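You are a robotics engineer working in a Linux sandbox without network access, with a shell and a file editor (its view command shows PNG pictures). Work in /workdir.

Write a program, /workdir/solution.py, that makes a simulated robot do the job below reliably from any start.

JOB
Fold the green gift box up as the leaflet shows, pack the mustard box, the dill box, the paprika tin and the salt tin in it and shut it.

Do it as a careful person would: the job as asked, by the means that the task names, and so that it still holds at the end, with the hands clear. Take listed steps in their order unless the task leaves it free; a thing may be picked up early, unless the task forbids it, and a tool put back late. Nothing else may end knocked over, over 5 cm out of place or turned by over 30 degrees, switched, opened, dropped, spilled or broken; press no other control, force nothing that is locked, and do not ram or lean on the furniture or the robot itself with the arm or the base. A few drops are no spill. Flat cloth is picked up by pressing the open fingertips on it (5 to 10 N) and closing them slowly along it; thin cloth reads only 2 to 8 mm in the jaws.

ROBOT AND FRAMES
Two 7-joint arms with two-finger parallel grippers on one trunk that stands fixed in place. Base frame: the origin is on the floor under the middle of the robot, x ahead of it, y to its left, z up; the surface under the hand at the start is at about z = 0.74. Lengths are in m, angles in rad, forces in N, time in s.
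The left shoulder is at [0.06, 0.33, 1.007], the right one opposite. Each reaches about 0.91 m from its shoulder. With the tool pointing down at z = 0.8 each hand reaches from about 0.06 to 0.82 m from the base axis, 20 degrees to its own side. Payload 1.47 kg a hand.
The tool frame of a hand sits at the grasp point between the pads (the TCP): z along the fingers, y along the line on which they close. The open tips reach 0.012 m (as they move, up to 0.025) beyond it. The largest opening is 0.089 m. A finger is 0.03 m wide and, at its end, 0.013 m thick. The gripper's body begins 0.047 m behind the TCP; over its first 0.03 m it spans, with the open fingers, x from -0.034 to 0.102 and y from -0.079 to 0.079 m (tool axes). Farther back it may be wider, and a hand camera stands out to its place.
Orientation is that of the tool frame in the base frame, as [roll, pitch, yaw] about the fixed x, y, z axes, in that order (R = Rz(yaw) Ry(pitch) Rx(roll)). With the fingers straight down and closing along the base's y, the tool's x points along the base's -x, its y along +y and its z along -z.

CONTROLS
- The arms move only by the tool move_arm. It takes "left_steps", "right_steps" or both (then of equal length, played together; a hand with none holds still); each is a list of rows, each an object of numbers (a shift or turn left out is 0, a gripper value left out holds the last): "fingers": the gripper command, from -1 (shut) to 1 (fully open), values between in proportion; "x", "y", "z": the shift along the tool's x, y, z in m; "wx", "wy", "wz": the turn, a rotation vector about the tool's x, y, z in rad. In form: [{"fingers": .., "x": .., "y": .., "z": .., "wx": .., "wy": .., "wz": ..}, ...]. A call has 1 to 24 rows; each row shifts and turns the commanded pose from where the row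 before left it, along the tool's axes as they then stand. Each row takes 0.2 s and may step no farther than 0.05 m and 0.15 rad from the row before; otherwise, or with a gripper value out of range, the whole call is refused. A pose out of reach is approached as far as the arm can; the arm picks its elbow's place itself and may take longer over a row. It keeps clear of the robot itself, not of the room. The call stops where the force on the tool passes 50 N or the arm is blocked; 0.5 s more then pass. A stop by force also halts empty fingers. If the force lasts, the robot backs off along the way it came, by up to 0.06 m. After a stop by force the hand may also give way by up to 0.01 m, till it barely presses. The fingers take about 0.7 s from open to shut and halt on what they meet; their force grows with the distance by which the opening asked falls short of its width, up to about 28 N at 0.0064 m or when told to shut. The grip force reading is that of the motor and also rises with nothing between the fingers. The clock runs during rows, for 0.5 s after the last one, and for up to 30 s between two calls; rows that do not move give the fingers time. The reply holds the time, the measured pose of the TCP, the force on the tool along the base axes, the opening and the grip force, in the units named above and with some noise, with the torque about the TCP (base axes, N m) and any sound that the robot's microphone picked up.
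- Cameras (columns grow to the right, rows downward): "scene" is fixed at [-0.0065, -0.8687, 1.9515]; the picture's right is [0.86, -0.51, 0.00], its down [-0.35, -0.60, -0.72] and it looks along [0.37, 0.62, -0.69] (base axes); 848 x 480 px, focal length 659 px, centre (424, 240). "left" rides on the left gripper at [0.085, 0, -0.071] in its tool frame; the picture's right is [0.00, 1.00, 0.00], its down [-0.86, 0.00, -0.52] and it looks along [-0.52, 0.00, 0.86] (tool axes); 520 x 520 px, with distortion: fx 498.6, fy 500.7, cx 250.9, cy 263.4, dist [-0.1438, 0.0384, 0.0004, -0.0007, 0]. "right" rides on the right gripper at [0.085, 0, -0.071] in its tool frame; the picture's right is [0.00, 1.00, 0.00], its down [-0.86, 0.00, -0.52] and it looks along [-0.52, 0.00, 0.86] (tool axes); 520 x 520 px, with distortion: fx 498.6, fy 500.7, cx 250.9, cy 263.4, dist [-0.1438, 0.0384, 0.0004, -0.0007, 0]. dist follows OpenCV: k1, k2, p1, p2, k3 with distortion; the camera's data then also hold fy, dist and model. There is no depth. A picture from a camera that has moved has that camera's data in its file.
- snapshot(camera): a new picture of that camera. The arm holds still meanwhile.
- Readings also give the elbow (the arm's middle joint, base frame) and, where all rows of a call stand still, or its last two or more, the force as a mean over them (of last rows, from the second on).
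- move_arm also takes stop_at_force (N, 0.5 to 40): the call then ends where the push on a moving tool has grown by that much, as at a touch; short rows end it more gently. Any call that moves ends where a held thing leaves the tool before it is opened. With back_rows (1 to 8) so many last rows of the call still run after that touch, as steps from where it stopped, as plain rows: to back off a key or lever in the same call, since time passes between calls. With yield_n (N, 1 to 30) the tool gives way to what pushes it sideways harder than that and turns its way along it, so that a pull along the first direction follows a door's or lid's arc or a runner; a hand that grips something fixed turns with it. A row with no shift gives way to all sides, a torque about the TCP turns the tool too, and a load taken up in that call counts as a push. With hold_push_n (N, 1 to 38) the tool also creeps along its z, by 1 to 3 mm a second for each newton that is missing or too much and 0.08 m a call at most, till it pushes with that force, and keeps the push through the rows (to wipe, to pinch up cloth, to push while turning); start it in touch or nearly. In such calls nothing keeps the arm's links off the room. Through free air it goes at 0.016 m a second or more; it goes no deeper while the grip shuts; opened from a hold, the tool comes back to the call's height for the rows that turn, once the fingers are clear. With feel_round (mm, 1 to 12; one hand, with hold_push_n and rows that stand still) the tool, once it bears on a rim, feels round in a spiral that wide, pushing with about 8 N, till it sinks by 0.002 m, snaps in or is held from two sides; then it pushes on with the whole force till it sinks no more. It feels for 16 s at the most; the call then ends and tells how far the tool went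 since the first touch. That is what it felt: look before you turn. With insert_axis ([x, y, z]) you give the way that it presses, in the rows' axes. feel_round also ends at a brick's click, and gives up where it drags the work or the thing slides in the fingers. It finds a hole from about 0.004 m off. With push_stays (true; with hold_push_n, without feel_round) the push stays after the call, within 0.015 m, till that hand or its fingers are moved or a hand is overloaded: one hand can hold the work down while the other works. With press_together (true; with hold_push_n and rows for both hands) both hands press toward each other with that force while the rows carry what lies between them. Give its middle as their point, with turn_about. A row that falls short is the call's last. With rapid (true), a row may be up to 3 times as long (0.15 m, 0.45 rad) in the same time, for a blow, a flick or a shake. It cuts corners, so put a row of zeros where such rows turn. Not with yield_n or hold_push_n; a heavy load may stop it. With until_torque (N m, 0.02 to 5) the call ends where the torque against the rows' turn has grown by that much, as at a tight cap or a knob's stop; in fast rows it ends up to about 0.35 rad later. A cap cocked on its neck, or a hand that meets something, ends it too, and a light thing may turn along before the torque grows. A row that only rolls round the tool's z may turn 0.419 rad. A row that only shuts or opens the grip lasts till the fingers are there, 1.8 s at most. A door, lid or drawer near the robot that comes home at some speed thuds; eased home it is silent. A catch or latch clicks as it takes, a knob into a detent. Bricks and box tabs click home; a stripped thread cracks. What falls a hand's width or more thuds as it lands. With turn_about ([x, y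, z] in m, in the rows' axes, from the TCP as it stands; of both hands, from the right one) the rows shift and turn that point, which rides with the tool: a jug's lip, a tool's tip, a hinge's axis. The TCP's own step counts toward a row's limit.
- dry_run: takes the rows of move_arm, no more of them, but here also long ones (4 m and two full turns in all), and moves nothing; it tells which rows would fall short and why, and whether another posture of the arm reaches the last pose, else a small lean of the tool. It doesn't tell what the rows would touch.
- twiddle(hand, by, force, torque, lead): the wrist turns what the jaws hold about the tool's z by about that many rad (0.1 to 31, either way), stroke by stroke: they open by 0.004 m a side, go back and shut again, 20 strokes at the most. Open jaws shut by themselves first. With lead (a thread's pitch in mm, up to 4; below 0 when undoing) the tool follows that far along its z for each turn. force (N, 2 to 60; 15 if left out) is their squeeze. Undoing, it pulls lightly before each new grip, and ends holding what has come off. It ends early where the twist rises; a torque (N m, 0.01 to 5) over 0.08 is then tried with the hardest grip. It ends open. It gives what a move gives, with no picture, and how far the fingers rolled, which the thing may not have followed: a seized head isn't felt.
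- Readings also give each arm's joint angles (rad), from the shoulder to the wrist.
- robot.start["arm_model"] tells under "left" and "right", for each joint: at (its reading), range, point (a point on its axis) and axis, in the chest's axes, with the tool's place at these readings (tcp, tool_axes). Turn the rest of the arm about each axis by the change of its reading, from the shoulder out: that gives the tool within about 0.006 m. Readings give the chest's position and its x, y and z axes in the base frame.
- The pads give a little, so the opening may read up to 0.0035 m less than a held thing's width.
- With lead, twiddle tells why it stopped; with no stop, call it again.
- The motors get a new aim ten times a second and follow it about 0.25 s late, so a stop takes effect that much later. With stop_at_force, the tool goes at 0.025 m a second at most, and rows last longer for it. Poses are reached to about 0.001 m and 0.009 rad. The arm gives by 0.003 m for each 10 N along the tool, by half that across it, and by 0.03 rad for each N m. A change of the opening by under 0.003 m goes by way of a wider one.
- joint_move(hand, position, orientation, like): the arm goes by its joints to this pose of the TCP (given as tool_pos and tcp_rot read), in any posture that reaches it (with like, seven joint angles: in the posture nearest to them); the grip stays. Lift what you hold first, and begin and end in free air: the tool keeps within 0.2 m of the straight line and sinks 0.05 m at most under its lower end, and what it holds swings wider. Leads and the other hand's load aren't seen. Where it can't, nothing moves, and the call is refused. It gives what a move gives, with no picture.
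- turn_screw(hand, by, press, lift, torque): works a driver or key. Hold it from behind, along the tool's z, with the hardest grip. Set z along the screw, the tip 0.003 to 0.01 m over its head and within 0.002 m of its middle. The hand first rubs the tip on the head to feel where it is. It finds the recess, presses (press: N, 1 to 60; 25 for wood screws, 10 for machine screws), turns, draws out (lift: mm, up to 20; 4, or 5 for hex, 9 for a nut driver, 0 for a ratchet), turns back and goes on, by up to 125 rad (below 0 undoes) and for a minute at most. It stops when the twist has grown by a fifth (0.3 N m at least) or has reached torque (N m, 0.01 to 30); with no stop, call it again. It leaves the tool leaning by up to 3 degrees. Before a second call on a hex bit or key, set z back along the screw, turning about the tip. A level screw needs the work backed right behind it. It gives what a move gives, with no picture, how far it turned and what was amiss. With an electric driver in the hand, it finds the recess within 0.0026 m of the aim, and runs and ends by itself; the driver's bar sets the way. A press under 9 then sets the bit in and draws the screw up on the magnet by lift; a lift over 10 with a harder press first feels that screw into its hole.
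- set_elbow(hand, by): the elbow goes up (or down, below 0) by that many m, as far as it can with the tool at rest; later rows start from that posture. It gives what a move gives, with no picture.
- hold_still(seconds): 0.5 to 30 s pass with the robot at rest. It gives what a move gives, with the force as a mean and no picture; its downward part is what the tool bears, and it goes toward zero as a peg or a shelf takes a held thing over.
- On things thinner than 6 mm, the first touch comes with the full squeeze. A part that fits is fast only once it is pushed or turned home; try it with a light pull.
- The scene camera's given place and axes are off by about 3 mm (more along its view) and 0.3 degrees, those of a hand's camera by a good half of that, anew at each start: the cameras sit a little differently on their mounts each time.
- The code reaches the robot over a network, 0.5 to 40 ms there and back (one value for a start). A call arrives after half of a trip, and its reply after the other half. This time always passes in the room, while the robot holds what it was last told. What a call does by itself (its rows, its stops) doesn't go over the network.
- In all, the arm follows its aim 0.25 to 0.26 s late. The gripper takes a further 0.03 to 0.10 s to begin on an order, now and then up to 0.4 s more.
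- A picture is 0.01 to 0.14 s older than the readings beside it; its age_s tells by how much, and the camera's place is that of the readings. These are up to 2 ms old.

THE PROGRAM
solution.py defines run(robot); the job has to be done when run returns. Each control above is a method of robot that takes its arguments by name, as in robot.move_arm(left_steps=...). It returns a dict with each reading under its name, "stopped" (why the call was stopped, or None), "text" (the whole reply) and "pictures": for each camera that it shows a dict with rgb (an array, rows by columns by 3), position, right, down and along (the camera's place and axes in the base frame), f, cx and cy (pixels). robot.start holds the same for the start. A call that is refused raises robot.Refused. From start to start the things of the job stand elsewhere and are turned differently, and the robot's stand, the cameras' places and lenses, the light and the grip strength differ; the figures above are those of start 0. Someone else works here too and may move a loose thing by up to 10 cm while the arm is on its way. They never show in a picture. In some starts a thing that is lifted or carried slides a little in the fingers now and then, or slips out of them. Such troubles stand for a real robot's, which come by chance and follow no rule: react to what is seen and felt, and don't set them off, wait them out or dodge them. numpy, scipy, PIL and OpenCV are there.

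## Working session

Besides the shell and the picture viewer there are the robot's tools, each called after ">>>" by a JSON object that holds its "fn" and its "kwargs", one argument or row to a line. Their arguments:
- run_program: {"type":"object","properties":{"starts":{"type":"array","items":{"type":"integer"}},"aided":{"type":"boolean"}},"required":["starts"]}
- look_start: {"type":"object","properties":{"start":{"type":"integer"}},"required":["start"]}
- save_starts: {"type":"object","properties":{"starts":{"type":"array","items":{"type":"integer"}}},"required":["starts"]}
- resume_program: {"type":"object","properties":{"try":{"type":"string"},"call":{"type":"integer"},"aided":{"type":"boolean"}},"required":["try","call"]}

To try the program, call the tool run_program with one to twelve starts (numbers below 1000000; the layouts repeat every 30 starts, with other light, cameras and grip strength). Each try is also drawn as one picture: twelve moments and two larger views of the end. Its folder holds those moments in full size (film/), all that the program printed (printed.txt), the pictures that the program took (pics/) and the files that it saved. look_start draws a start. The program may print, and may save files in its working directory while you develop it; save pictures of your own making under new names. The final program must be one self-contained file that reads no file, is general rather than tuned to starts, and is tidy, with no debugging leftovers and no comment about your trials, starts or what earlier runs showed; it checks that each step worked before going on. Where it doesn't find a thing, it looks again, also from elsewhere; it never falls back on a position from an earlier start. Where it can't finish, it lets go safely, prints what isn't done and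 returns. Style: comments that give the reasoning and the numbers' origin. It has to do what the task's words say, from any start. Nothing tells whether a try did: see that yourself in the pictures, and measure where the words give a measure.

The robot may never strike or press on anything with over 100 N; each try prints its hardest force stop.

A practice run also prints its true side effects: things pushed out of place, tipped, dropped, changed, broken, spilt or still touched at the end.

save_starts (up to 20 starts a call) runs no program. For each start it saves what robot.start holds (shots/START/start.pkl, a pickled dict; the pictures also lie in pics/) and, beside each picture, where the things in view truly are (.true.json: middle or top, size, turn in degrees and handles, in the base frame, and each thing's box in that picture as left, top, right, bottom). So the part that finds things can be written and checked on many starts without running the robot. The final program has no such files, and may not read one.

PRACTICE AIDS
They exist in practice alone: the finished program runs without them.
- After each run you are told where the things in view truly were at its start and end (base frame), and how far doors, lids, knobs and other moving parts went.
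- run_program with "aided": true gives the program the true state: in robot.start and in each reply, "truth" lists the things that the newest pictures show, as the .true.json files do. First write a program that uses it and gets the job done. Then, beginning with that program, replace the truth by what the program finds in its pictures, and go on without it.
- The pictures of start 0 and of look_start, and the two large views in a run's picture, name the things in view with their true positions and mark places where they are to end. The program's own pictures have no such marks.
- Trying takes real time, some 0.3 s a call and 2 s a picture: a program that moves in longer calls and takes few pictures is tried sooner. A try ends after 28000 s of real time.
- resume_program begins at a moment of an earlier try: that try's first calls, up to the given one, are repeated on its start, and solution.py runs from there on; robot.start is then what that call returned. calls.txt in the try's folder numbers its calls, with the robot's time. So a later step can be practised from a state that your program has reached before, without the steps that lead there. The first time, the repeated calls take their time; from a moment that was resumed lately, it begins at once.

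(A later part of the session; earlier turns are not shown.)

```bash
cd /workdir; sed -n 420,830p src/e_steps.py
```

```text
        arms.move(hand, [flap.on(100, a, 55) for a in (25, 38, 50, 62, 74, 85, 94)], 12)
        arms.move(hand, [flap.on(100, a, 55) for a in (75, 55, 38)] + [flap.on(160, 38, 55)], 25)
        self.expect({("outer", self.side): 50})
        self.scene.busy.discard(hand)


class RollSide(Step):
    """One finger pushes the flap over the ears and down inside, while the other backs the outer
    wall; then they pinch the two walls together and the tabs click into the floor."""

    def __init__(self, scene, side):
        super().__init__(scene, side)
        self.name = f"roll the {self.hand} side wall over the ears"
        self.outer, self.strip, self.inner = ((name, side) for name in ("outer", "strip", "inner"))
        self.least, self.disturbed = {self.outer: 80}, (self.inner,)
        self.clicked = False

    def pose(self, box, u, w, lean=20, opening=56):
        """Astride the side wall, with the edge of the inner pad at (u, w); v keeps the camera off the lid."""
        across = self.side * U * cos(lean) - UP * sin(lean)
        return box.pose(vec(self.side * u, -22, w) + across * opening / 2, leaning(self.side * U, lean), V, opening)

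    def paths(self, box):
        poses = [backed(self.pose(box, 222, 55), 60), self.pose(box, 48, 58, 17, 59), self.pose(box, 90, 27, -2, 11),
                 self.pose(box, 93, 110, 0, 0)]
        return [(OTHER[self.hand], [self.floor_holder(box)]), (self.hand, poses)]

    def follow(self, places, speed):
        poses = [self.pose(self.box, *place) for place in places]
        # The fingers answer a row sooner than the arm does.
        openings = [None] + [pose.opening for pose in poses]
        self.arms.move(self.hand, [pose._replace(opening=opening) for pose, opening in zip(poses + poses[-1:], openings)], speed)

    def roll(self):
        hand, box = self.hand, self.box
        if box.folds.get(self.inner, 0) < 40:
            self.scene.reach(hand, self.pose(box, 222, 55), 60)
            self.follow([(160, 85), (108, 88), (72, 92)], 10)
            self.follow([(54, 80), (48, 65, 20, 62)], 10)
        else:       # it has been rolled before and has sprung back, curled
            self.scene.reach(hand, self.pose(box, 110, 100, 45, 89), 60)
            self.follow([(60, 103, 45, 89), (45, 85, 30, 75), (48, 65, 20, 62)], 10)
        # The inner pad follows the inner wall's arc, as a finger that slid along it would curl.
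        self.follow([(48, 58, 17, 59), (49, 51, 14, 55), (52, 43, 10, 51)], 15)
        self.follow([(57, 35, 7, 46), (63, 29, 3, 40)], 15)
        self.arms.wait(4)       # the wall's top takes a set here; its spring helps the tabs into their slots
        self.follow([(70, 24, 0, 33), (76, 22, -1, 27), (82, 24, -1, 21)], 15)

    def act(self):
        arms, hand, clicks = self.arms, self.hand, self.arms.clicks
        self.hold_down(self.floor_holder(self.box), -22 * UP)
        self.roll()
        self.expect({self.outer: 90, self.strip: 81, self.inner: 98})
        for _ in range(3):
            if arms.clicks == clicks:
                # The tabs are over their slots only while the three layers (10 mm) lie close together.
                # The pinch is then eased, so that the pads can slide down and drag the inner wall along.
                self.follow([(86, 28, 0, 16), (89, 32, 0, 12)], 15)
                arms.grip(hand, 0)
                arms.grip(hand, 8)
                arms.touch(hand, shifted(arms.aim[hand], -15 * UP), 24)
                arms.grip(hand, 16)
        arms.grip(hand, 50)
        self.scene.withdraw(hand, 70)
        if arms.clicks == clicks:       # tabs that are only just in their slots go home with a push on the wall's top
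            self.scene.reach(hand, self.pose(self.box, 94, 70, 0, 0), 30)
            arms.touch(hand, self.pose(self.box, 94, 57, 0, 0), 15)
            self.scene.withdraw(hand)
        self.clicked |= arms.clicks > clicks

    def done(self):
        standing = super().done()
        if standing:
            self.expect({"front": 89, "back": 91, self.inner: 98})      # the ears now hold those walls upright
        elif self.box.folds.get(self.inner, 0) > 40:
            self.expect({self.strip: 50, self.inner: 65})       # green on green, so only its curl is seen, not how much
        else:
            self.expect({self.strip: 0})
        return standing and self.clicked


class Pack(Step):
    """The lid's wings will reach down along both sides, so the spices go in the middle: the two
    boxes side by side, and a tin on each."""

    # (lean, way of the camera in the box). With the camera towards the lid, the hand has to lean away from it.
    HOLDS = ((18, 1), (0, -1), (-12, -1), (28, 1))

    def __init__(self, scene, spice, side):
        super().__init__(scene, 1)
        self.name, self.spice_name, self.spice = f"pack the {spice}", spice, SPICES[spice]
        self.slot = vec(33 * side, 2, CARD + SPICE_HEIGHT * (2 if self.spice.round else 1))     # of its top
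        self.in_box = False
        self.corrections = 0        # how often it was to be set right within the box

    @property
    def top(self):
        return TABLE + self.slot[2] if self.in_box else SPICE_TOP

    def grip(self, top, heading, lean, opening, tilt=0, depth=13):
        """The fingers astride the spice with the camera towards the heading, their lowest corner that deep below
        its top. They lean about the line on which they close, so the pads lie flat all the same; a tilt about
        the heading tilts the spice too."""
        x = vec(cos(heading), sin(heading), 0)
        R = axes(leaning(-x, lean), x)
        tip = top + UP * (FACE * abs(sin(lean)) - depth)
        pose = Pose(tip - R[:, 2] * tip_length(min(opening, self.spice.width)), R, opening)
        return swung(pose, R.T @ (top - UP * SPICE_HEIGHT / 2 - pose.p), x, tilt)

    def set_down(self, box, lean, camera):
        # Down at the floor, the outer finger's knuckle clears the side wall only if the hand tilts inwards.
        tilt = 0 if self.spice.round else -12 * camera * np.sign(self.slot[0])
        pose = self.grip(box.to_base(self.slot), box.yaw + 90 * camera, lean, self.spice.width, tilt)
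        # The full squeeze comes 6.4 mm short of the width. Fingers told to shut would flick a spice that slips out.
        return pose._replace(opening=self.spice.width - 9)

    def paths(self, box):
        pose = self.set_down(box, *self.HOLDS[0])
        return [("right", [pose, shifted(pose, 85 * UP), self.grip(box.to_base((-60, 0, 100)), box.yaw + 90, 18, 46)])]

    def gap(self, balls):
        """How far the balls keep from the tray's rim, the other spices and the box's walls."""
        scene = self.scene
        spices = [Block(vec(x, y, TABLE), turn(UP, yaw), vec(*SPICES[name].outline.max(0), SPICE_TOP - TABLE))
                  for name, (x, y, yaw) in scene.spices.items() if name != self.spice_name]
        return min(gap_between(balls, scene.rim()), gap_to_blocks(balls, spices + card_blocks(self.box, list(PANELS)[1:])))

    def plan(self, place, opening, depth=13):
        """The easiest way to a spice at that place by which it could be put down: (pose, lean, camera) or None."""
        chain, blocks = self.arms.chains["right"], card_blocks(self.box, list(PANELS)[1:]) + self.scene.obstacles()[:1]
        tips = [(x, s * (opening / 2 + 6), tip_length(opening) - 6) for x in (-9, 9) for s in (-1, 1)]
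        headings = range(0, 360, 20) if self.spice.round else (place[2], place[2] + 180)
        ways = []
        for lean, camera in self.HOLDS:
            effort = self.scene.effort("right", [self.set_down(self.box, lean, camera)])
            for heading, tilt in itertools.product(headings, (0, -12, 12, -24, 24) if self.in_box else (0,)):
                pose = self.grip(vec(*place[:2], self.top), heading, lean, opening, tilt, depth - abs(tilt) / 4)
                gap = min(self.gap(np.c_[tips @ pose.R.T + pose.p, [6] * 4]), gap_to_blocks(hand_balls(pose), blocks))
                q = chain.solve(pose) if gap > -3 and effort < math.inf else None
                if q is not None:
                    cost = effort + chain.strain(q) + 0.1 * max(0, 6 - gap) + 0.01 * abs(lean) + 0.03 * abs(tilt)
                    ways.append((cost, pose, lean, camera))
        return min(ways, key=lambda way: way[0])[1:] if ways else None

    def drag_free(self, place):
        """Drags the spice, with the fingertips pressed lightly on its top, to the nearest place where it can be taken."""
        scene, arms, way = self.scene, self.arms, self.plan(place, 12, 0)
        along = vec(cos(place[2]), sin(place[2]), 0) * (self.spice.outline[:, 0].max() - self.spice.width / 2)

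        def free(shift):
            body = np.array([(*(place + shift + s * along)[:2], TABLE + 8, self.spice.width / 2) for s in (-1, 1)])
            return self.gap(body) > 3 and self.plan(place + shift, self.spice.width + 30)

        shifts = (distance * vec(cos(angle), sin(angle), 0) for distance in (18, 30, 42) for angle in range(0, 360, 30))
        shift = next(filter(free, shifts), None)
        if way is None or shift is None or self.in_box:     # card holds it back more than the fingertips can pull
            raise Failed(f"the {self.spice_name} cannot be got at")
        scene.go("right", shifted(way[0], 60 * UP))
        scene.busy.add("right")
        arms.move("right", [shifted(way[0], 6 * UP)], 20)
        arms.push("right", [arms.aim["right"]] * 8, -3 * UP)
        arms.push("right", [shifted(arms.aim["right"], shift * k / 12) for k in range(1, 13)], -3 * UP)
        self.rise()

    def rise(self):
        self.arms.move("right", [shifted(self.arms.aim["right"], by * UP) for by in (20, 85)], 20)
        self.scene.busy.discard("right")

    def take(self):
        """Ends with the spice in the fingers. Returns the lean and the way of the camera."""
        scene, arms, name = self.scene, self.arms, self.spice_name
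        for _ in range(5):
            if name not in scene.spices:
                scene.find_spices([name], arms.tip("right")[:2])
            thought = scene.spices.pop(name)
            way = self.plan(thought, self.spice.width + (12 if self.in_box else 18))
            if way is None:
                self.drag_free(thought)
                continue
            pose, lean, camera = way
            scene.go("right", backed(pose, 65))
            # A last look from close by, as the spice may have been moved meanwhile.
            seen = search_spice(scene.picture("right"), self.spice, self.top, thought, 25)
            if seen is not None:
                angle = 0 if self.spice.round else wrap(2 * (seen[2] - thought[2])) / 2
                if np.linalg.norm((seen - thought)[:2]) < 8 and abs(angle) < 8:
                    break
                scene.spices[name] = seen
        else:
            raise Failed(f"the {name} does not stay where it was seen")
        pose = swung(shifted(pose, (seen - thought) * [1, 1, 0]), vec(0, 0, tip_length(self.spice.width)), UP, angle)
        scene.busy.add("right")
        arms.move("right", [backed(pose, 30)], 25)
        if arms.touch("right", pose, 6):    # the fingers have met something on their way down
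            arms.move("right", [backed(arms.aim["right"], 3)])
        if abs(arms.grip("right", self.spice.width - 9) - self.spice.width) > 4:
            raise Failed(f"the {name} is not in the fingers")
        return lean, camera

    def act(self):
        scene, arms = self.scene, self.arms
        if scene.busy:
            scene.let_go()
            scene.survey("right")
        box = self.box
        self.corrections += self.in_box
        pose = self.set_down(box, *self.take())
        taken_at = arms.aim["right"]._replace(opening=pose.opening)
        # It is carried with its foot just 15 mm above the walls, so that it would not fall far,
        # and comes in over the right wall, past the lid's wing.
        lifted, above = shifted(taken_at, 75 * UP), shifted(pose, UP * (97 - self.slot[2]))
        beside = shifted(above, box.R @ U * (200 - self.slot[0]))
        arms.move("right", [lifted], 20, holding=True)
        scene.go("right", beside, holding=True)
        arms.move("right", [above], 30, holding=True)
        if box_moved(scene.picture("right"), box):
            scene.go("right", lifted, holding=True)
            self.put_down(taken_at)
            raise Failed("the box is no longer where it was")
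        self.put_down(pose)

    def put_down(self, pose):
        arms = self.arms
        arms.move("right", [shifted(pose, 12 * UP)], 20, holding=True)
        arms.touch("right", shifted(pose, -6 * UP))
        arms.grip("right", self.spice.width + 9)
        self.rise()

    def out_of_the_way(self, place):
        """The wings come down to 74 mm from the middle, and the tuck flap to 44 mm before it.
        A spice on the floor also has to keep to its own half."""
        outline = np.pad(self.spice.outline, ((0, 0), (0, 1))) @ turn(UP, place[2]).T + (*place[:2], TABLE)
        u, v, _ = self.box.from_base(outline).T
        return np.abs(u).max() < 72 and v.min() > -44 and (self.spice.round or (u * np.sign(self.slot[0])).min() > 2)

    def done(self):
        """A spice that is in the box but will not be set right is left there; shutting the lid shows whether it may."""
        scene, picture = self.scene, self.scene.survey("right")
        seen = search_spice(picture, self.spice, TABLE + self.slot[2], self.box.origin, 90)
        self.in_box = seen is not None and all(np.abs(self.box.from_base(seen)[:2]) < (HALF_U, HALF_V))
        if self.in_box and self.corrections < 2 and not self.out_of_the_way(seen):
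            scene.spices[self.spice_name] = seen
            return False
        return self.in_box


def on_lid(slope, along, inside=0.0, tuck=None):
    """A point `along` the lid from its hinge or, with the tuck flap's angle, along that from its crease."""
    point = vec(0, HALF_V, CARD / 2 + WALL)
    if tuck is not None:
        point, slope = on_lid(slope, LID), slope + tuck
    return point + along * vec(0, cos(slope), sin(slope)) + inside * vec(0, -sin(slope), cos(slope))


class BendLidFlaps(Step):
    """The box is too light to be worked against, so one hand always holds the lid while the other bends."""

    name = "bend the lid's wings and tuck flap"
    yaws = (-90, -97, -83)
    least = {("wing", -1): 80, ("wing", 1): 80, "tuck": 40}
    disturbed = ("lid",)
    tilt = 30

    def at_wing(self, box, side, slope, past, inside, opening, height=66, tilt=15):
        """The hand comes from the side, astride the lid's plane, its tips `past` mm beyond the wing's
        crease; the inner pad is `inside` mm before that plane."""
        along = vec(0, cos(slope), sin(slope))
        point = on_lid(slope, height, inside - opening / 2) + side * U * (WING_U + past)
        return box.pose(point, -side * U * cos(tilt) - along * sin(tilt), -along, opening)

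    def over_wing(self, box, slope):
        """The right hand's hold across the wing while that is still flat. It has to reach well on to the lid,
        or the box would swing about the crease; the palm (71 mm behind the tips) only allows that from above."""
        return self.at_wing(box, 1, slope, -27, 0, 0, 95, 25)

    def at_tuck(self, box, angle, off=0):
        """Shut fingers behind the tuck flap of the upright lid."""
        point = on_lid(90, 42, -CARD / 2 - off, angle) - 15 * U
        return box.pose(point, leaning(-V, 0.7 * max(0, angle - 70)), V, 0, (-FACE, 0))

    def paths(self, box):
        right = [backed(self.over_wing(box, 55), 90), self.at_wing(box, 1, 90, -25, 28, 38),
                 self.at_wing(box, 1, 130, -25, 5, 7), backed(self.at_wing(box, 1, 103, -25, 62, 89), 110)]
        left = [backed(self.at_wing(box, -1, 90, 38, -22, 38), 40), self.at_wing(box, -1, 90, -25, 28, 38)]
        return [("right", right), ("left", left), ("left", [backed(self.at_tuck(box, 0, 12), 50), self.at_tuck(box, 110)])]

    def suits(self, box, strain, spare):
        # Afterwards the tuck flap overhangs the front wall, by which the box is slid; and it may drift by some 6 mm.
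        drifted = box.at(box.x + 6, box.y, box.yaw)
        return super().suits(box, strain, spare) and ShutLid(self.scene, -1).suits(drifted, strain, spare)

    def fold_wing(self, side):
        """Ends with wing and lid pinched together, so that this hand now holds the lid."""
        hand = HAND_AT[side]
        way = [(40, -22, 38), (40, 8, 38), (30, 22, 38), (15, 29, 38), (0, 30, 38), (-25, 28, 38), (-25, 23, 29),
               (-25, 17.5, 19), (-25, 9.5, 11)]
        poses = [self.at_wing(self.box, side, 90, *place) for place in way]
        self.scene.reach(hand, poses[0], 40)
        self.arms.move(hand, poses[1:], 8)
        self.arms.move(hand, [self.holding_lid(side, 90)] * 2)
        if not 4.5 < self.arms.opening(hand) < 10:      # two layers read 6 to 8 mm
            raise Failed(f"the {hand} wing has not been folded onto the lid")
        self.expect({("wing", side): 172})

    def holding_lid(self, side, slope):
        return self.at_wing(self.box, side, slope, -25, 5, 7)._replace(opening=0)

    def leave_lid(self, side, slope):
        """Only the inner finger opens, and far enough for the wing to spring back past it."""
        hand = HAND_AT[side]
        self.arms.move(hand, [self.at_wing(self.box, side, slope, -25, inside, opening)
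                              for inside, opening in ((16, 20), (32, 42), (48, 66), (62, 89))], 20)
        self.expect({("wing", side): 104})
        self.scene.withdraw(hand, 110)

    def act(self):
        scene, arms, box = self.scene, self.arms, self.box
        wall = box.folds["back"]
        slope = wall + box.folds["lid"]
        scene.reach("right", self.over_wing(box, slope)._replace(opening=60), 90)
        self.pinch("right")
        arms.move("right", [self.over_wing(box, a) for a in np.linspace(slope, 90, 5)], 15, holding=True)
        self.expect({"lid": 90 - wall})
        self.fold_wing(-1)
        arms.grip("right", 38)
        scene.withdraw("right", 95)
        self.fold_wing(1)
        self.leave_lid(-1, 90)
        # The tuck flap is bent no further than needed: its spring against the front wall keeps the lid shut.
        scene.reach("left", self.at_tuck(box, 0, 12))
        arms.move("left", [self.at_tuck(box, a) for a in range(0, 111, 10)], 10)
        arms.wait(4)
        arms.move("left", [self.at_tuck(box, a) for a in (90, 70, 50, 35)], 20)
        self.expect({"tuck": 60})
        scene.withdraw("left", 90)
        scene.park("left")
        # A bow forward takes the backward set out of the lid's hinge.
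        arms.move("right", [self.holding_lid(1, a) for a in range(90, 131, 10)], 15, holding=True)
        arms.wait(4)
        arms.move("right", [self.holding_lid(1, a) for a in (120, 110, 103)], 15, holding=True)
        self.expect({"lid": 97 - wall})
        self.leave_lid(1, 103)


class ShutLid(Step):
    """The front finger curls the tuck flap in behind the front wall while the back finger takes
    the lid down. The other hand stands behind the box, which would else slide away."""

    name = "shut the lid"
    yaws = BendLidFlaps.yaws
    least = {"lid": 84, "tuck": 80, ("wing", -1): 80, ("wing", 1): 80}
    tilt = 30
    along = 0       # both hands work this far to the right of the middle, where that is easier to reach
    felt_shut = False

    def backstop(self, box, off=0):
        towards = U * cos(25) + V * sin(25)
        return box.pose((self.along, HALF_V + 2 + off, 40), leaning(towards, 45), np.cross(UP, towards), 0, (-FACE, 0))

    def astride(self, box, point, lean, opening, finger):
        """The fingers close along v and lean to the front; the edge of the front (-1) or back (1) pad is at the point."""
        across = V * cos(lean) + UP * sin(lean)
        return box.pose(point + self.along * U - finger * across * opening / 2, leaning(-V, lean), -U, opening)

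    def on_tuck(self, box, slope, tuck, lean, off=0):
        """The front pad's edge on the tuck flap. From a slope of about 128 on, the back pad's edge bears on the lid."""
        span = 44
        along = span * sin(lean + 180 - slope) / sin(tuck) - CARD / 2 * sin(tuck / 2) / cos(tuck / 2)
        return self.astride(box, on_lid(slope, min(along, 34), -CARD / 2 - off, tuck), lean, span, -1)

    def on_top(self, box, slope, lean=0, opening=89):
        return self.astride(box, on_lid(slope, 62, -CARD / 2), lean, opening, 1)

    def paths(self, box):
        poses = [backed(self.on_tuck(box, 97, 60, 0, 12), 50), self.on_tuck(box, 158, 113, 20), self.on_top(box, 180)]
        return [(OTHER[self.hand], [backed(self.backstop(box, 8), 50), self.backstop(box)]), (self.hand, poses)]

    def suits(self, box, strain, spare):
        for most, self.along in itertools.product(sorted({EASY, strain}), (0, 30, 55)):
            if super().suits(box, most, spare):
                return True
        return False

    def act(self):
        scene, arms, box, hand, other = self.scene, self.arms, self.box, self.hand, OTHER[self.hand]
        slope, tuck = box.folds["back"] + box.folds["lid"], box.folds["tuck"]
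        scene.reach(other, self.backstop(box, 8))
        arms.move(other, [self.backstop(box)])
        if slope < 160:
            scene.reach(hand, self.on_tuck(box, slope, tuck, 0, 12))
            # The tuck flap's tip passes the front wall's top at a slope of 150, 16 mm inside it, and is 30 mm down at 169.
            way = ((100, 63, 0), (120, 78, 0), (128, 87, 2), (135, 97, 6), (141, 107, 10), (146, 116, 14), (150, 120, 17),
                   (154, 118, 19), (158, 113, 20), (162, 108, 18), (166, 104, 13), (169, 101, 8))
            arms.move(hand, [self.on_tuck(box, max(a, slope + 3), b, lean) for a, b, lean in way], 7)
            arms.move(hand, [self.on_top(box, *place) for place in ((169, 8, 56), (170, 4, 72), (171,), (175,))], 8)
        else:       # the tuck flap is in already
            scene.reach(hand, self.on_top(box, 158))
        arms.touch(hand, self.on_top(box, 184), 10)
        # The last 10 degrees don't show in the box's outline, but they are felt: each is 1 mm at the fingertip.
        self.felt_shut = arms.tip(hand)[2] < TABLE + WALL + CARD + 1
        self.expect({"lid": 90, "tuck": 89, ("wing", -1): 103, ("wing", 1): 103})
        scene.withdraw(hand, 80)
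        arms.move(other, [self.backstop(box, 8), backed(self.backstop(box, 8), 50)])
        scene.busy.discard(other)

    def done(self):
        return super().done() and self.felt_shut
```

```bash
cd /workdir; cat src/d_scene.py src/f_job.py
```

```text
# ---------------------------------------------------------------------------
# The scene: what is known of the things on the table, and the ways to look at
# them and to get to them.
# ---------------------------------------------------------------------------

SIDE_OF = {"left": 1, "right": -1}      # the sign of y on that hand's side


def view_pose(target, heading, towards, tilt):
    """The camera 430 mm from the target, from where it takes in the whole blank. The fingers point
    towards the heading, 31 degrees off the line of sight."""
    along = leaning(towards, tilt)
    R = axes(along, heading) @ turn(V, 31.2)
    return Pose(target - 430 * along - R @ vec(85, 0, -71), R, 89)


class Scene:
    def __init__(self, robot):
        self.arms = Arms(robot)
        self.shifts = dict.fromkeys(("left", "right", "scene"), np.zeros(3))
        self.busy = set()       # hands that are at work on something
        self.box = None
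        self.edge = None        # x of the table's front edge
        self.tray = None        # x, y, yaw
        self.spices = {}        # x, y, yaw of those that have been found and not yet taken

    # Keeping clear.

    def obstacles(self):
        """The leaflet, which leans at the back of the table, and the tray with its spices."""
        blocks = []
        if self.edge is not None:
            R = turn(V, 20)
            blocks.append(Block(vec(self.edge + 410, 200, TABLE) + R @ (100, 0, 160), R, vec(100, 350, 160)))
        if self.tray is not None:
            half = vec(*TRAY_SIZE[:2], SPICE_TOP - TABLE) / 2
            blocks.append(Block(vec(*self.tray[:2], TABLE + half[2]), turn(UP, self.tray[2]), half))
        return blocks

    def blocks(self):
        table = Block(vec(0, 0, TABLE - 50), np.eye(3), vec(2000, 2000, 50))
        return [table] + self.obstacles() + (card_blocks(self.box) if self.box else [])

    def rim(self):
        """The tray's rim as a string of small balls."""
        corners = rectangle(*TRAY_SIZE[:2]) @ turn(UP, self.tray[2])[:2, :2].T + self.tray[:2]
        return np.array([(*point, TABLE + 8, 3) for i in range(4) for point in np.linspace(corners[i - 1], corners[i], 25)])

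    def tray_gap(self, box):
        return gap_to_blocks(self.rim(), card_blocks(box))

    def effort(self, hand, poses):
        """The arm's worst strain on its way through the poses; infinite if it can't get through."""
        chain = self.arms.chains[hand]
        if min(gap_to_blocks(hand_balls(pose), self.obstacles()) for pose in poses) < 8:
            return math.inf
        postures = chain.follow(poses)
        return max(map(chain.strain, postures)) if postures else math.inf

    # Getting about.

    def park(self, hand):
        pose = Pose(vec(380, 440 * SIDE_OF[hand], 1040), axes(-UP, U))
        if np.linalg.norm(self.arms.aim[hand].p - pose.p) > 10:
            self.arms.travel(hand, pose, self.blocks())

    def go(self, hand, pose, holding=False):
        if OTHER[hand] not in self.busy:
            self.park(OTHER[hand])
        self.arms.travel(hand, pose, self.blocks(), holding)

    def reach(self, hand, pose, back=50):
        """Goes behind a pose at the box, makes sure that the box is still there, and comes up along the fingers."""
        self.go(hand, backed(pose, back))
        if not self.busy and box_moved(self.picture(hand), self.box):
            thought = self.box
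            self.survey(hand)
            if np.linalg.norm(self.box.origin - thought.origin) > 5 or abs(self.box.yaw - thought.yaw) > 3:
                raise Failed("the box is no longer where it was")
            self.go(hand, backed(pose, back))
        self.busy.add(hand)
        self.arms.move(hand, [pose], 25)

    def withdraw(self, hand, by=70):
        """The hand first stops straining where it stands, or it would drag the box along."""
        pose = self.arms.pose(hand)
        self.arms.move(hand, [pose, backed(pose, by)])
        self.busy.discard(hand)

    def let_go(self):
        """Takes both hands off whatever they are doing. The one that holds the work down goes last,
        unless it hems the other in."""
        for hand in 2 * sorted(self.busy, key=lambda hand: hand in self.arms.holding):
            if hand in self.busy:
                with contextlib.suppress(Failed):
                    if self.arms.opening(hand) > 1.5:
                        self.arms.grip(hand, min(self.arms.opening(hand) + 25, 89))
                    self.withdraw(hand, 100)
        if self.busy:
            raise Failed("a hand cannot be drawn back")

    # Looking.

    def picture(self, camera):
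        data = self.arms.call("snapshot", camera=camera)["pictures"][camera]
        return Picture(data, np.vstack([self.arms.balls(hand) for hand in OTHER]), self.shifts[camera])

    def look_at(self, hand, target, towards=None, least_tilt=0, turns=(0, 40, -40)):
        """A picture from as nearly above the target as the arm can manage, or None. The camera stands
        off towards the shoulder unless told otherwise."""
        chain, other = self.arms.chains[hand], OTHER[hand]
        away = unit((target - chain.shoulder) * [1, 1, 0])
        for tilt, angle in itertools.product(range(least_tilt, 46, 10), turns):
            pose = view_pose(target, turn(UP, angle) @ away, -away if towards is None else towards, tilt)
            q = chain.solve(pose)
            if q is None or chain.strain(q) > DOABLE:
                continue
            if other not in self.busy or gap_between(chain.balls(q, 89), self.arms.balls(other)) > 30:
                self.go(hand, pose)
                return self.picture(hand)
        return None

    def sweep(self, first=()):
        """Pictures of these spots, and then of the whole table, part by part."""
        for x, y in [*first, *((620, y) for y in (-200, -450, 50, 300))]:
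            picture = self.look_at("left" if y > 150 else "right", vec(x, y, TABLE))
            if picture:
                yield picture

    def find_blank(self):
        """Finds the flat blank, and with its help the cameras' errors and the table's edge."""
        def views():
            yield [self.picture(camera) for camera in self.shifts]
            for picture in self.sweep():
                yield [picture, self.picture("scene")]

        for pictures in views():
            self.box = search_box(pictures, Box(0, 0, 0), range(-180, 180, 6))
            if self.box:
                middle = self.box.to_base((0, 40, 0))
                pictures = [self.look_at("left", middle, turns=(110, -110)), self.look_at("left", middle), self.look_at("right", middle)]
                result = all(pictures) and calibrated(pictures, ("left", "left", "right"), self.box)
                if result:
                    self.box, shifts = result
                    self.shifts.update(shifts)
                    self.edge = table_edge(pictures)
                    return
        raise Failed("the flat box is not to be seen")

    def find_spices(self, names, near):
        """Looks near a spot, then all over the table. The places of their neighbours are renewed on the way."""
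        for picture in self.sweep([near]):
            for name in {*names, *self.spices}:
                place = search_spice(picture, SPICES[name], SPICE_TOP, picture.middle(SPICE_TOP), 230)
                if place is not None:
                    self.spices[name] = place
            missing = [name for name in names if name not in self.spices]
            if not missing:
                return
        raise Failed(f"the {missing[0]} is not to be seen")

    def find_tray(self):
        """Finds the spices, which are first sought beside the blank, and the tray round them."""
        self.find_spices(SPICES, (self.edge + 230, self.box.y - 400))
        middle = np.mean([place[:2] for place in self.spices.values()], axis=0)
        self.tray = search_tray([next(self.sweep([middle]))], middle)

    def survey(self, hand, creases=(), least_tilt=0):
        """Measures anew where the box is and how far these creases are folded. Returns the picture."""
        if self.box.folds.get("back", 0) > 60:      # the raised lid creeps, and each degree of it would look like 1 mm
            creases = list(dict.fromkeys([*creases, "lid"]))
        for viewer, tilt in ((hand, least_tilt), (OTHER[hand], least_tilt), (hand, 30), (OTHER[hand], 30)):
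            corners = np.vstack(card_faces(self.box, UP))
            middle = (corners.min(0) + corners.max(0)) / 2
            middle = np.mean([middle, middle, *(block.middle for block in card_blocks(self.box, creases))], axis=0)
            picture = self.look_at(viewer, middle, vec(-0.5, SIDE_OF[viewer], 0), tilt) or self.look_at(viewer, middle)
            box = picture and (measure_box([picture], self.box, creases)
                               or search_box([picture], self.box, self.box.yaw + np.arange(-45, 46, 5), creases))
            if box:
                self.box = box
                return picture
            self.let_go()
        raise Failed("the box is not to be seen, or not in the shape that it should have")


# ---------------------------------------------------------------------------
# The job: each step is given a place where both hands can do it, is done, is
# checked, and is tried again if need be.
# ---------------------------------------------------------------------------

def best_place(scene, steps):
    """The box at the place that suits the first step, and as many as may be of those after it."""
    def suited(box):
        return len(list(itertools.takewhile(lambda step: step.suits(box, EASY, 10), steps)))

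    # The box stays near the table's edge and in the middle between the arms, as far as the tray allows.
    yaws = steps[0].yaws
    places = sorted(itertools.product((95, 75), range(60, 400, 20), yaws),
                    key=lambda place: abs(place[1] - 140) + 6 * abs(place[2] - yaws[0]) - 2 * place[0])
    boxes = [scene.box.at(scene.edge + x, y, scene.box.yaw + wrap(yaw - scene.box.yaw)) for x, y, yaw in places]
    best, most = None, 0
    for box in boxes:
        count = suited(box)
        if count > most:
            best, most = box, count
        if most == len(steps):
            break
    best = best or next((box for box in boxes if steps[0].suits(box, DOABLE, 5)), None)
    if best is None:
        raise Failed("there is no place on the table where the hands can do it")
    return best


def way_round_tray(scene, goal):
    """The box at short intervals on its way to the goal. It is turned as far to the left of the goal as needed."""
    least = min(12, scene.tray_gap(scene.box) - 1)
    for y in np.arange(goal.y, 460, 20):
        way = [scene.box]
        for place in (vec(goal.x, y, scene.box.yaw), vec(goal.x, y, goal.yaw), vec(goal.x, goal.y, goal.yaw)):
            start = vec(way[-1].x, way[-1].y, way[-1].yaw)
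            n = math.ceil(max(abs(place[2] - start[2]) / 6, np.linalg.norm((place - start)[:2]) / 20))
            way += [goal.at(*between) for between in np.linspace(start, place, n + 1)[1:]]
        if min(map(scene.tray_gap, way)) >= least:
            return way
    raise Failed("there is no way for the box past the tray")


def slide_box(scene, steps):
    """Takes the box by its front wall and slides it to a place that suits the next steps."""
    def grips(camera):
        return [box.pose((0, -HALF_V, 30), -UP, camera * U, 0) for box in way]

    scene.let_go()
    way = way_round_tray(scene, best_place(scene, steps))
    effort, hand, camera = min((scene.effort(hand, grips(camera)), hand, camera) for hand in OTHER for camera in (-1, 1))
    if effort == math.inf:
        raise Failed("neither hand can slide the box to its place")
    scene.reach(hand, grips(camera)[0]._replace(opening=45), 60)
    steps[0].pinch(hand)
    scene.arms.move(hand, grips(camera), holding=True)
    scene.box = way[-1]
    scene.arms.grip(hand, 45)
    scene.withdraw(hand)
    scene.survey(hand)


def carry_out(scene, steps):
    """Does the first of the steps."""
    step, trouble = steps[0], None
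    for _ in range(5):
        try:
            if not step.suits(scene.box, DOABLE, 0):
                slide_box(scene, steps)
                if not step.suits(scene.box, DOABLE, 0):
                    raise Failed("the box has not come to lie where it was to")
            step.act()
            trouble = Failed("it did not come out as it should")
        except Failed as failure:
            trouble = failure
            scene.let_go()
        if step.done():
            return
    raise trouble


def run(robot):
    scene = Scene(robot)
    steps = [RaiseFront(scene, 1), LiftBack(scene, -1), CreaseBack(scene, -1), FoldEars(scene, -1), FoldEars(scene, 1),
             LiftSide(scene, 1), RollSide(scene, 1), LiftSide(scene, -1), RollSide(scene, -1),
             *(Pack(scene, name, side) for name, side in zip(SPICES, (-1, 1, 1, -1))),
             BendLidFlaps(scene, 1), ShutLid(scene, -1)]
    try:
        scene.find_blank()
        scene.find_tray()
        while steps:
            carry_out(scene, steps)
            steps.pop(0)
        print("The box is folded, packed and shut.")
    except (Failed, robot.Refused) as trouble:
        print(f"Stopped, as {trouble}. Not done: {', '.join(step.name for step in steps)}.")
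    try:
        scene.let_go()
        for hand in OTHER:
            scene.park(hand)
    except (Failed, robot.Refused) as trouble:
        print(f"The hands are not quite out of the way, as {trouble}.")
```

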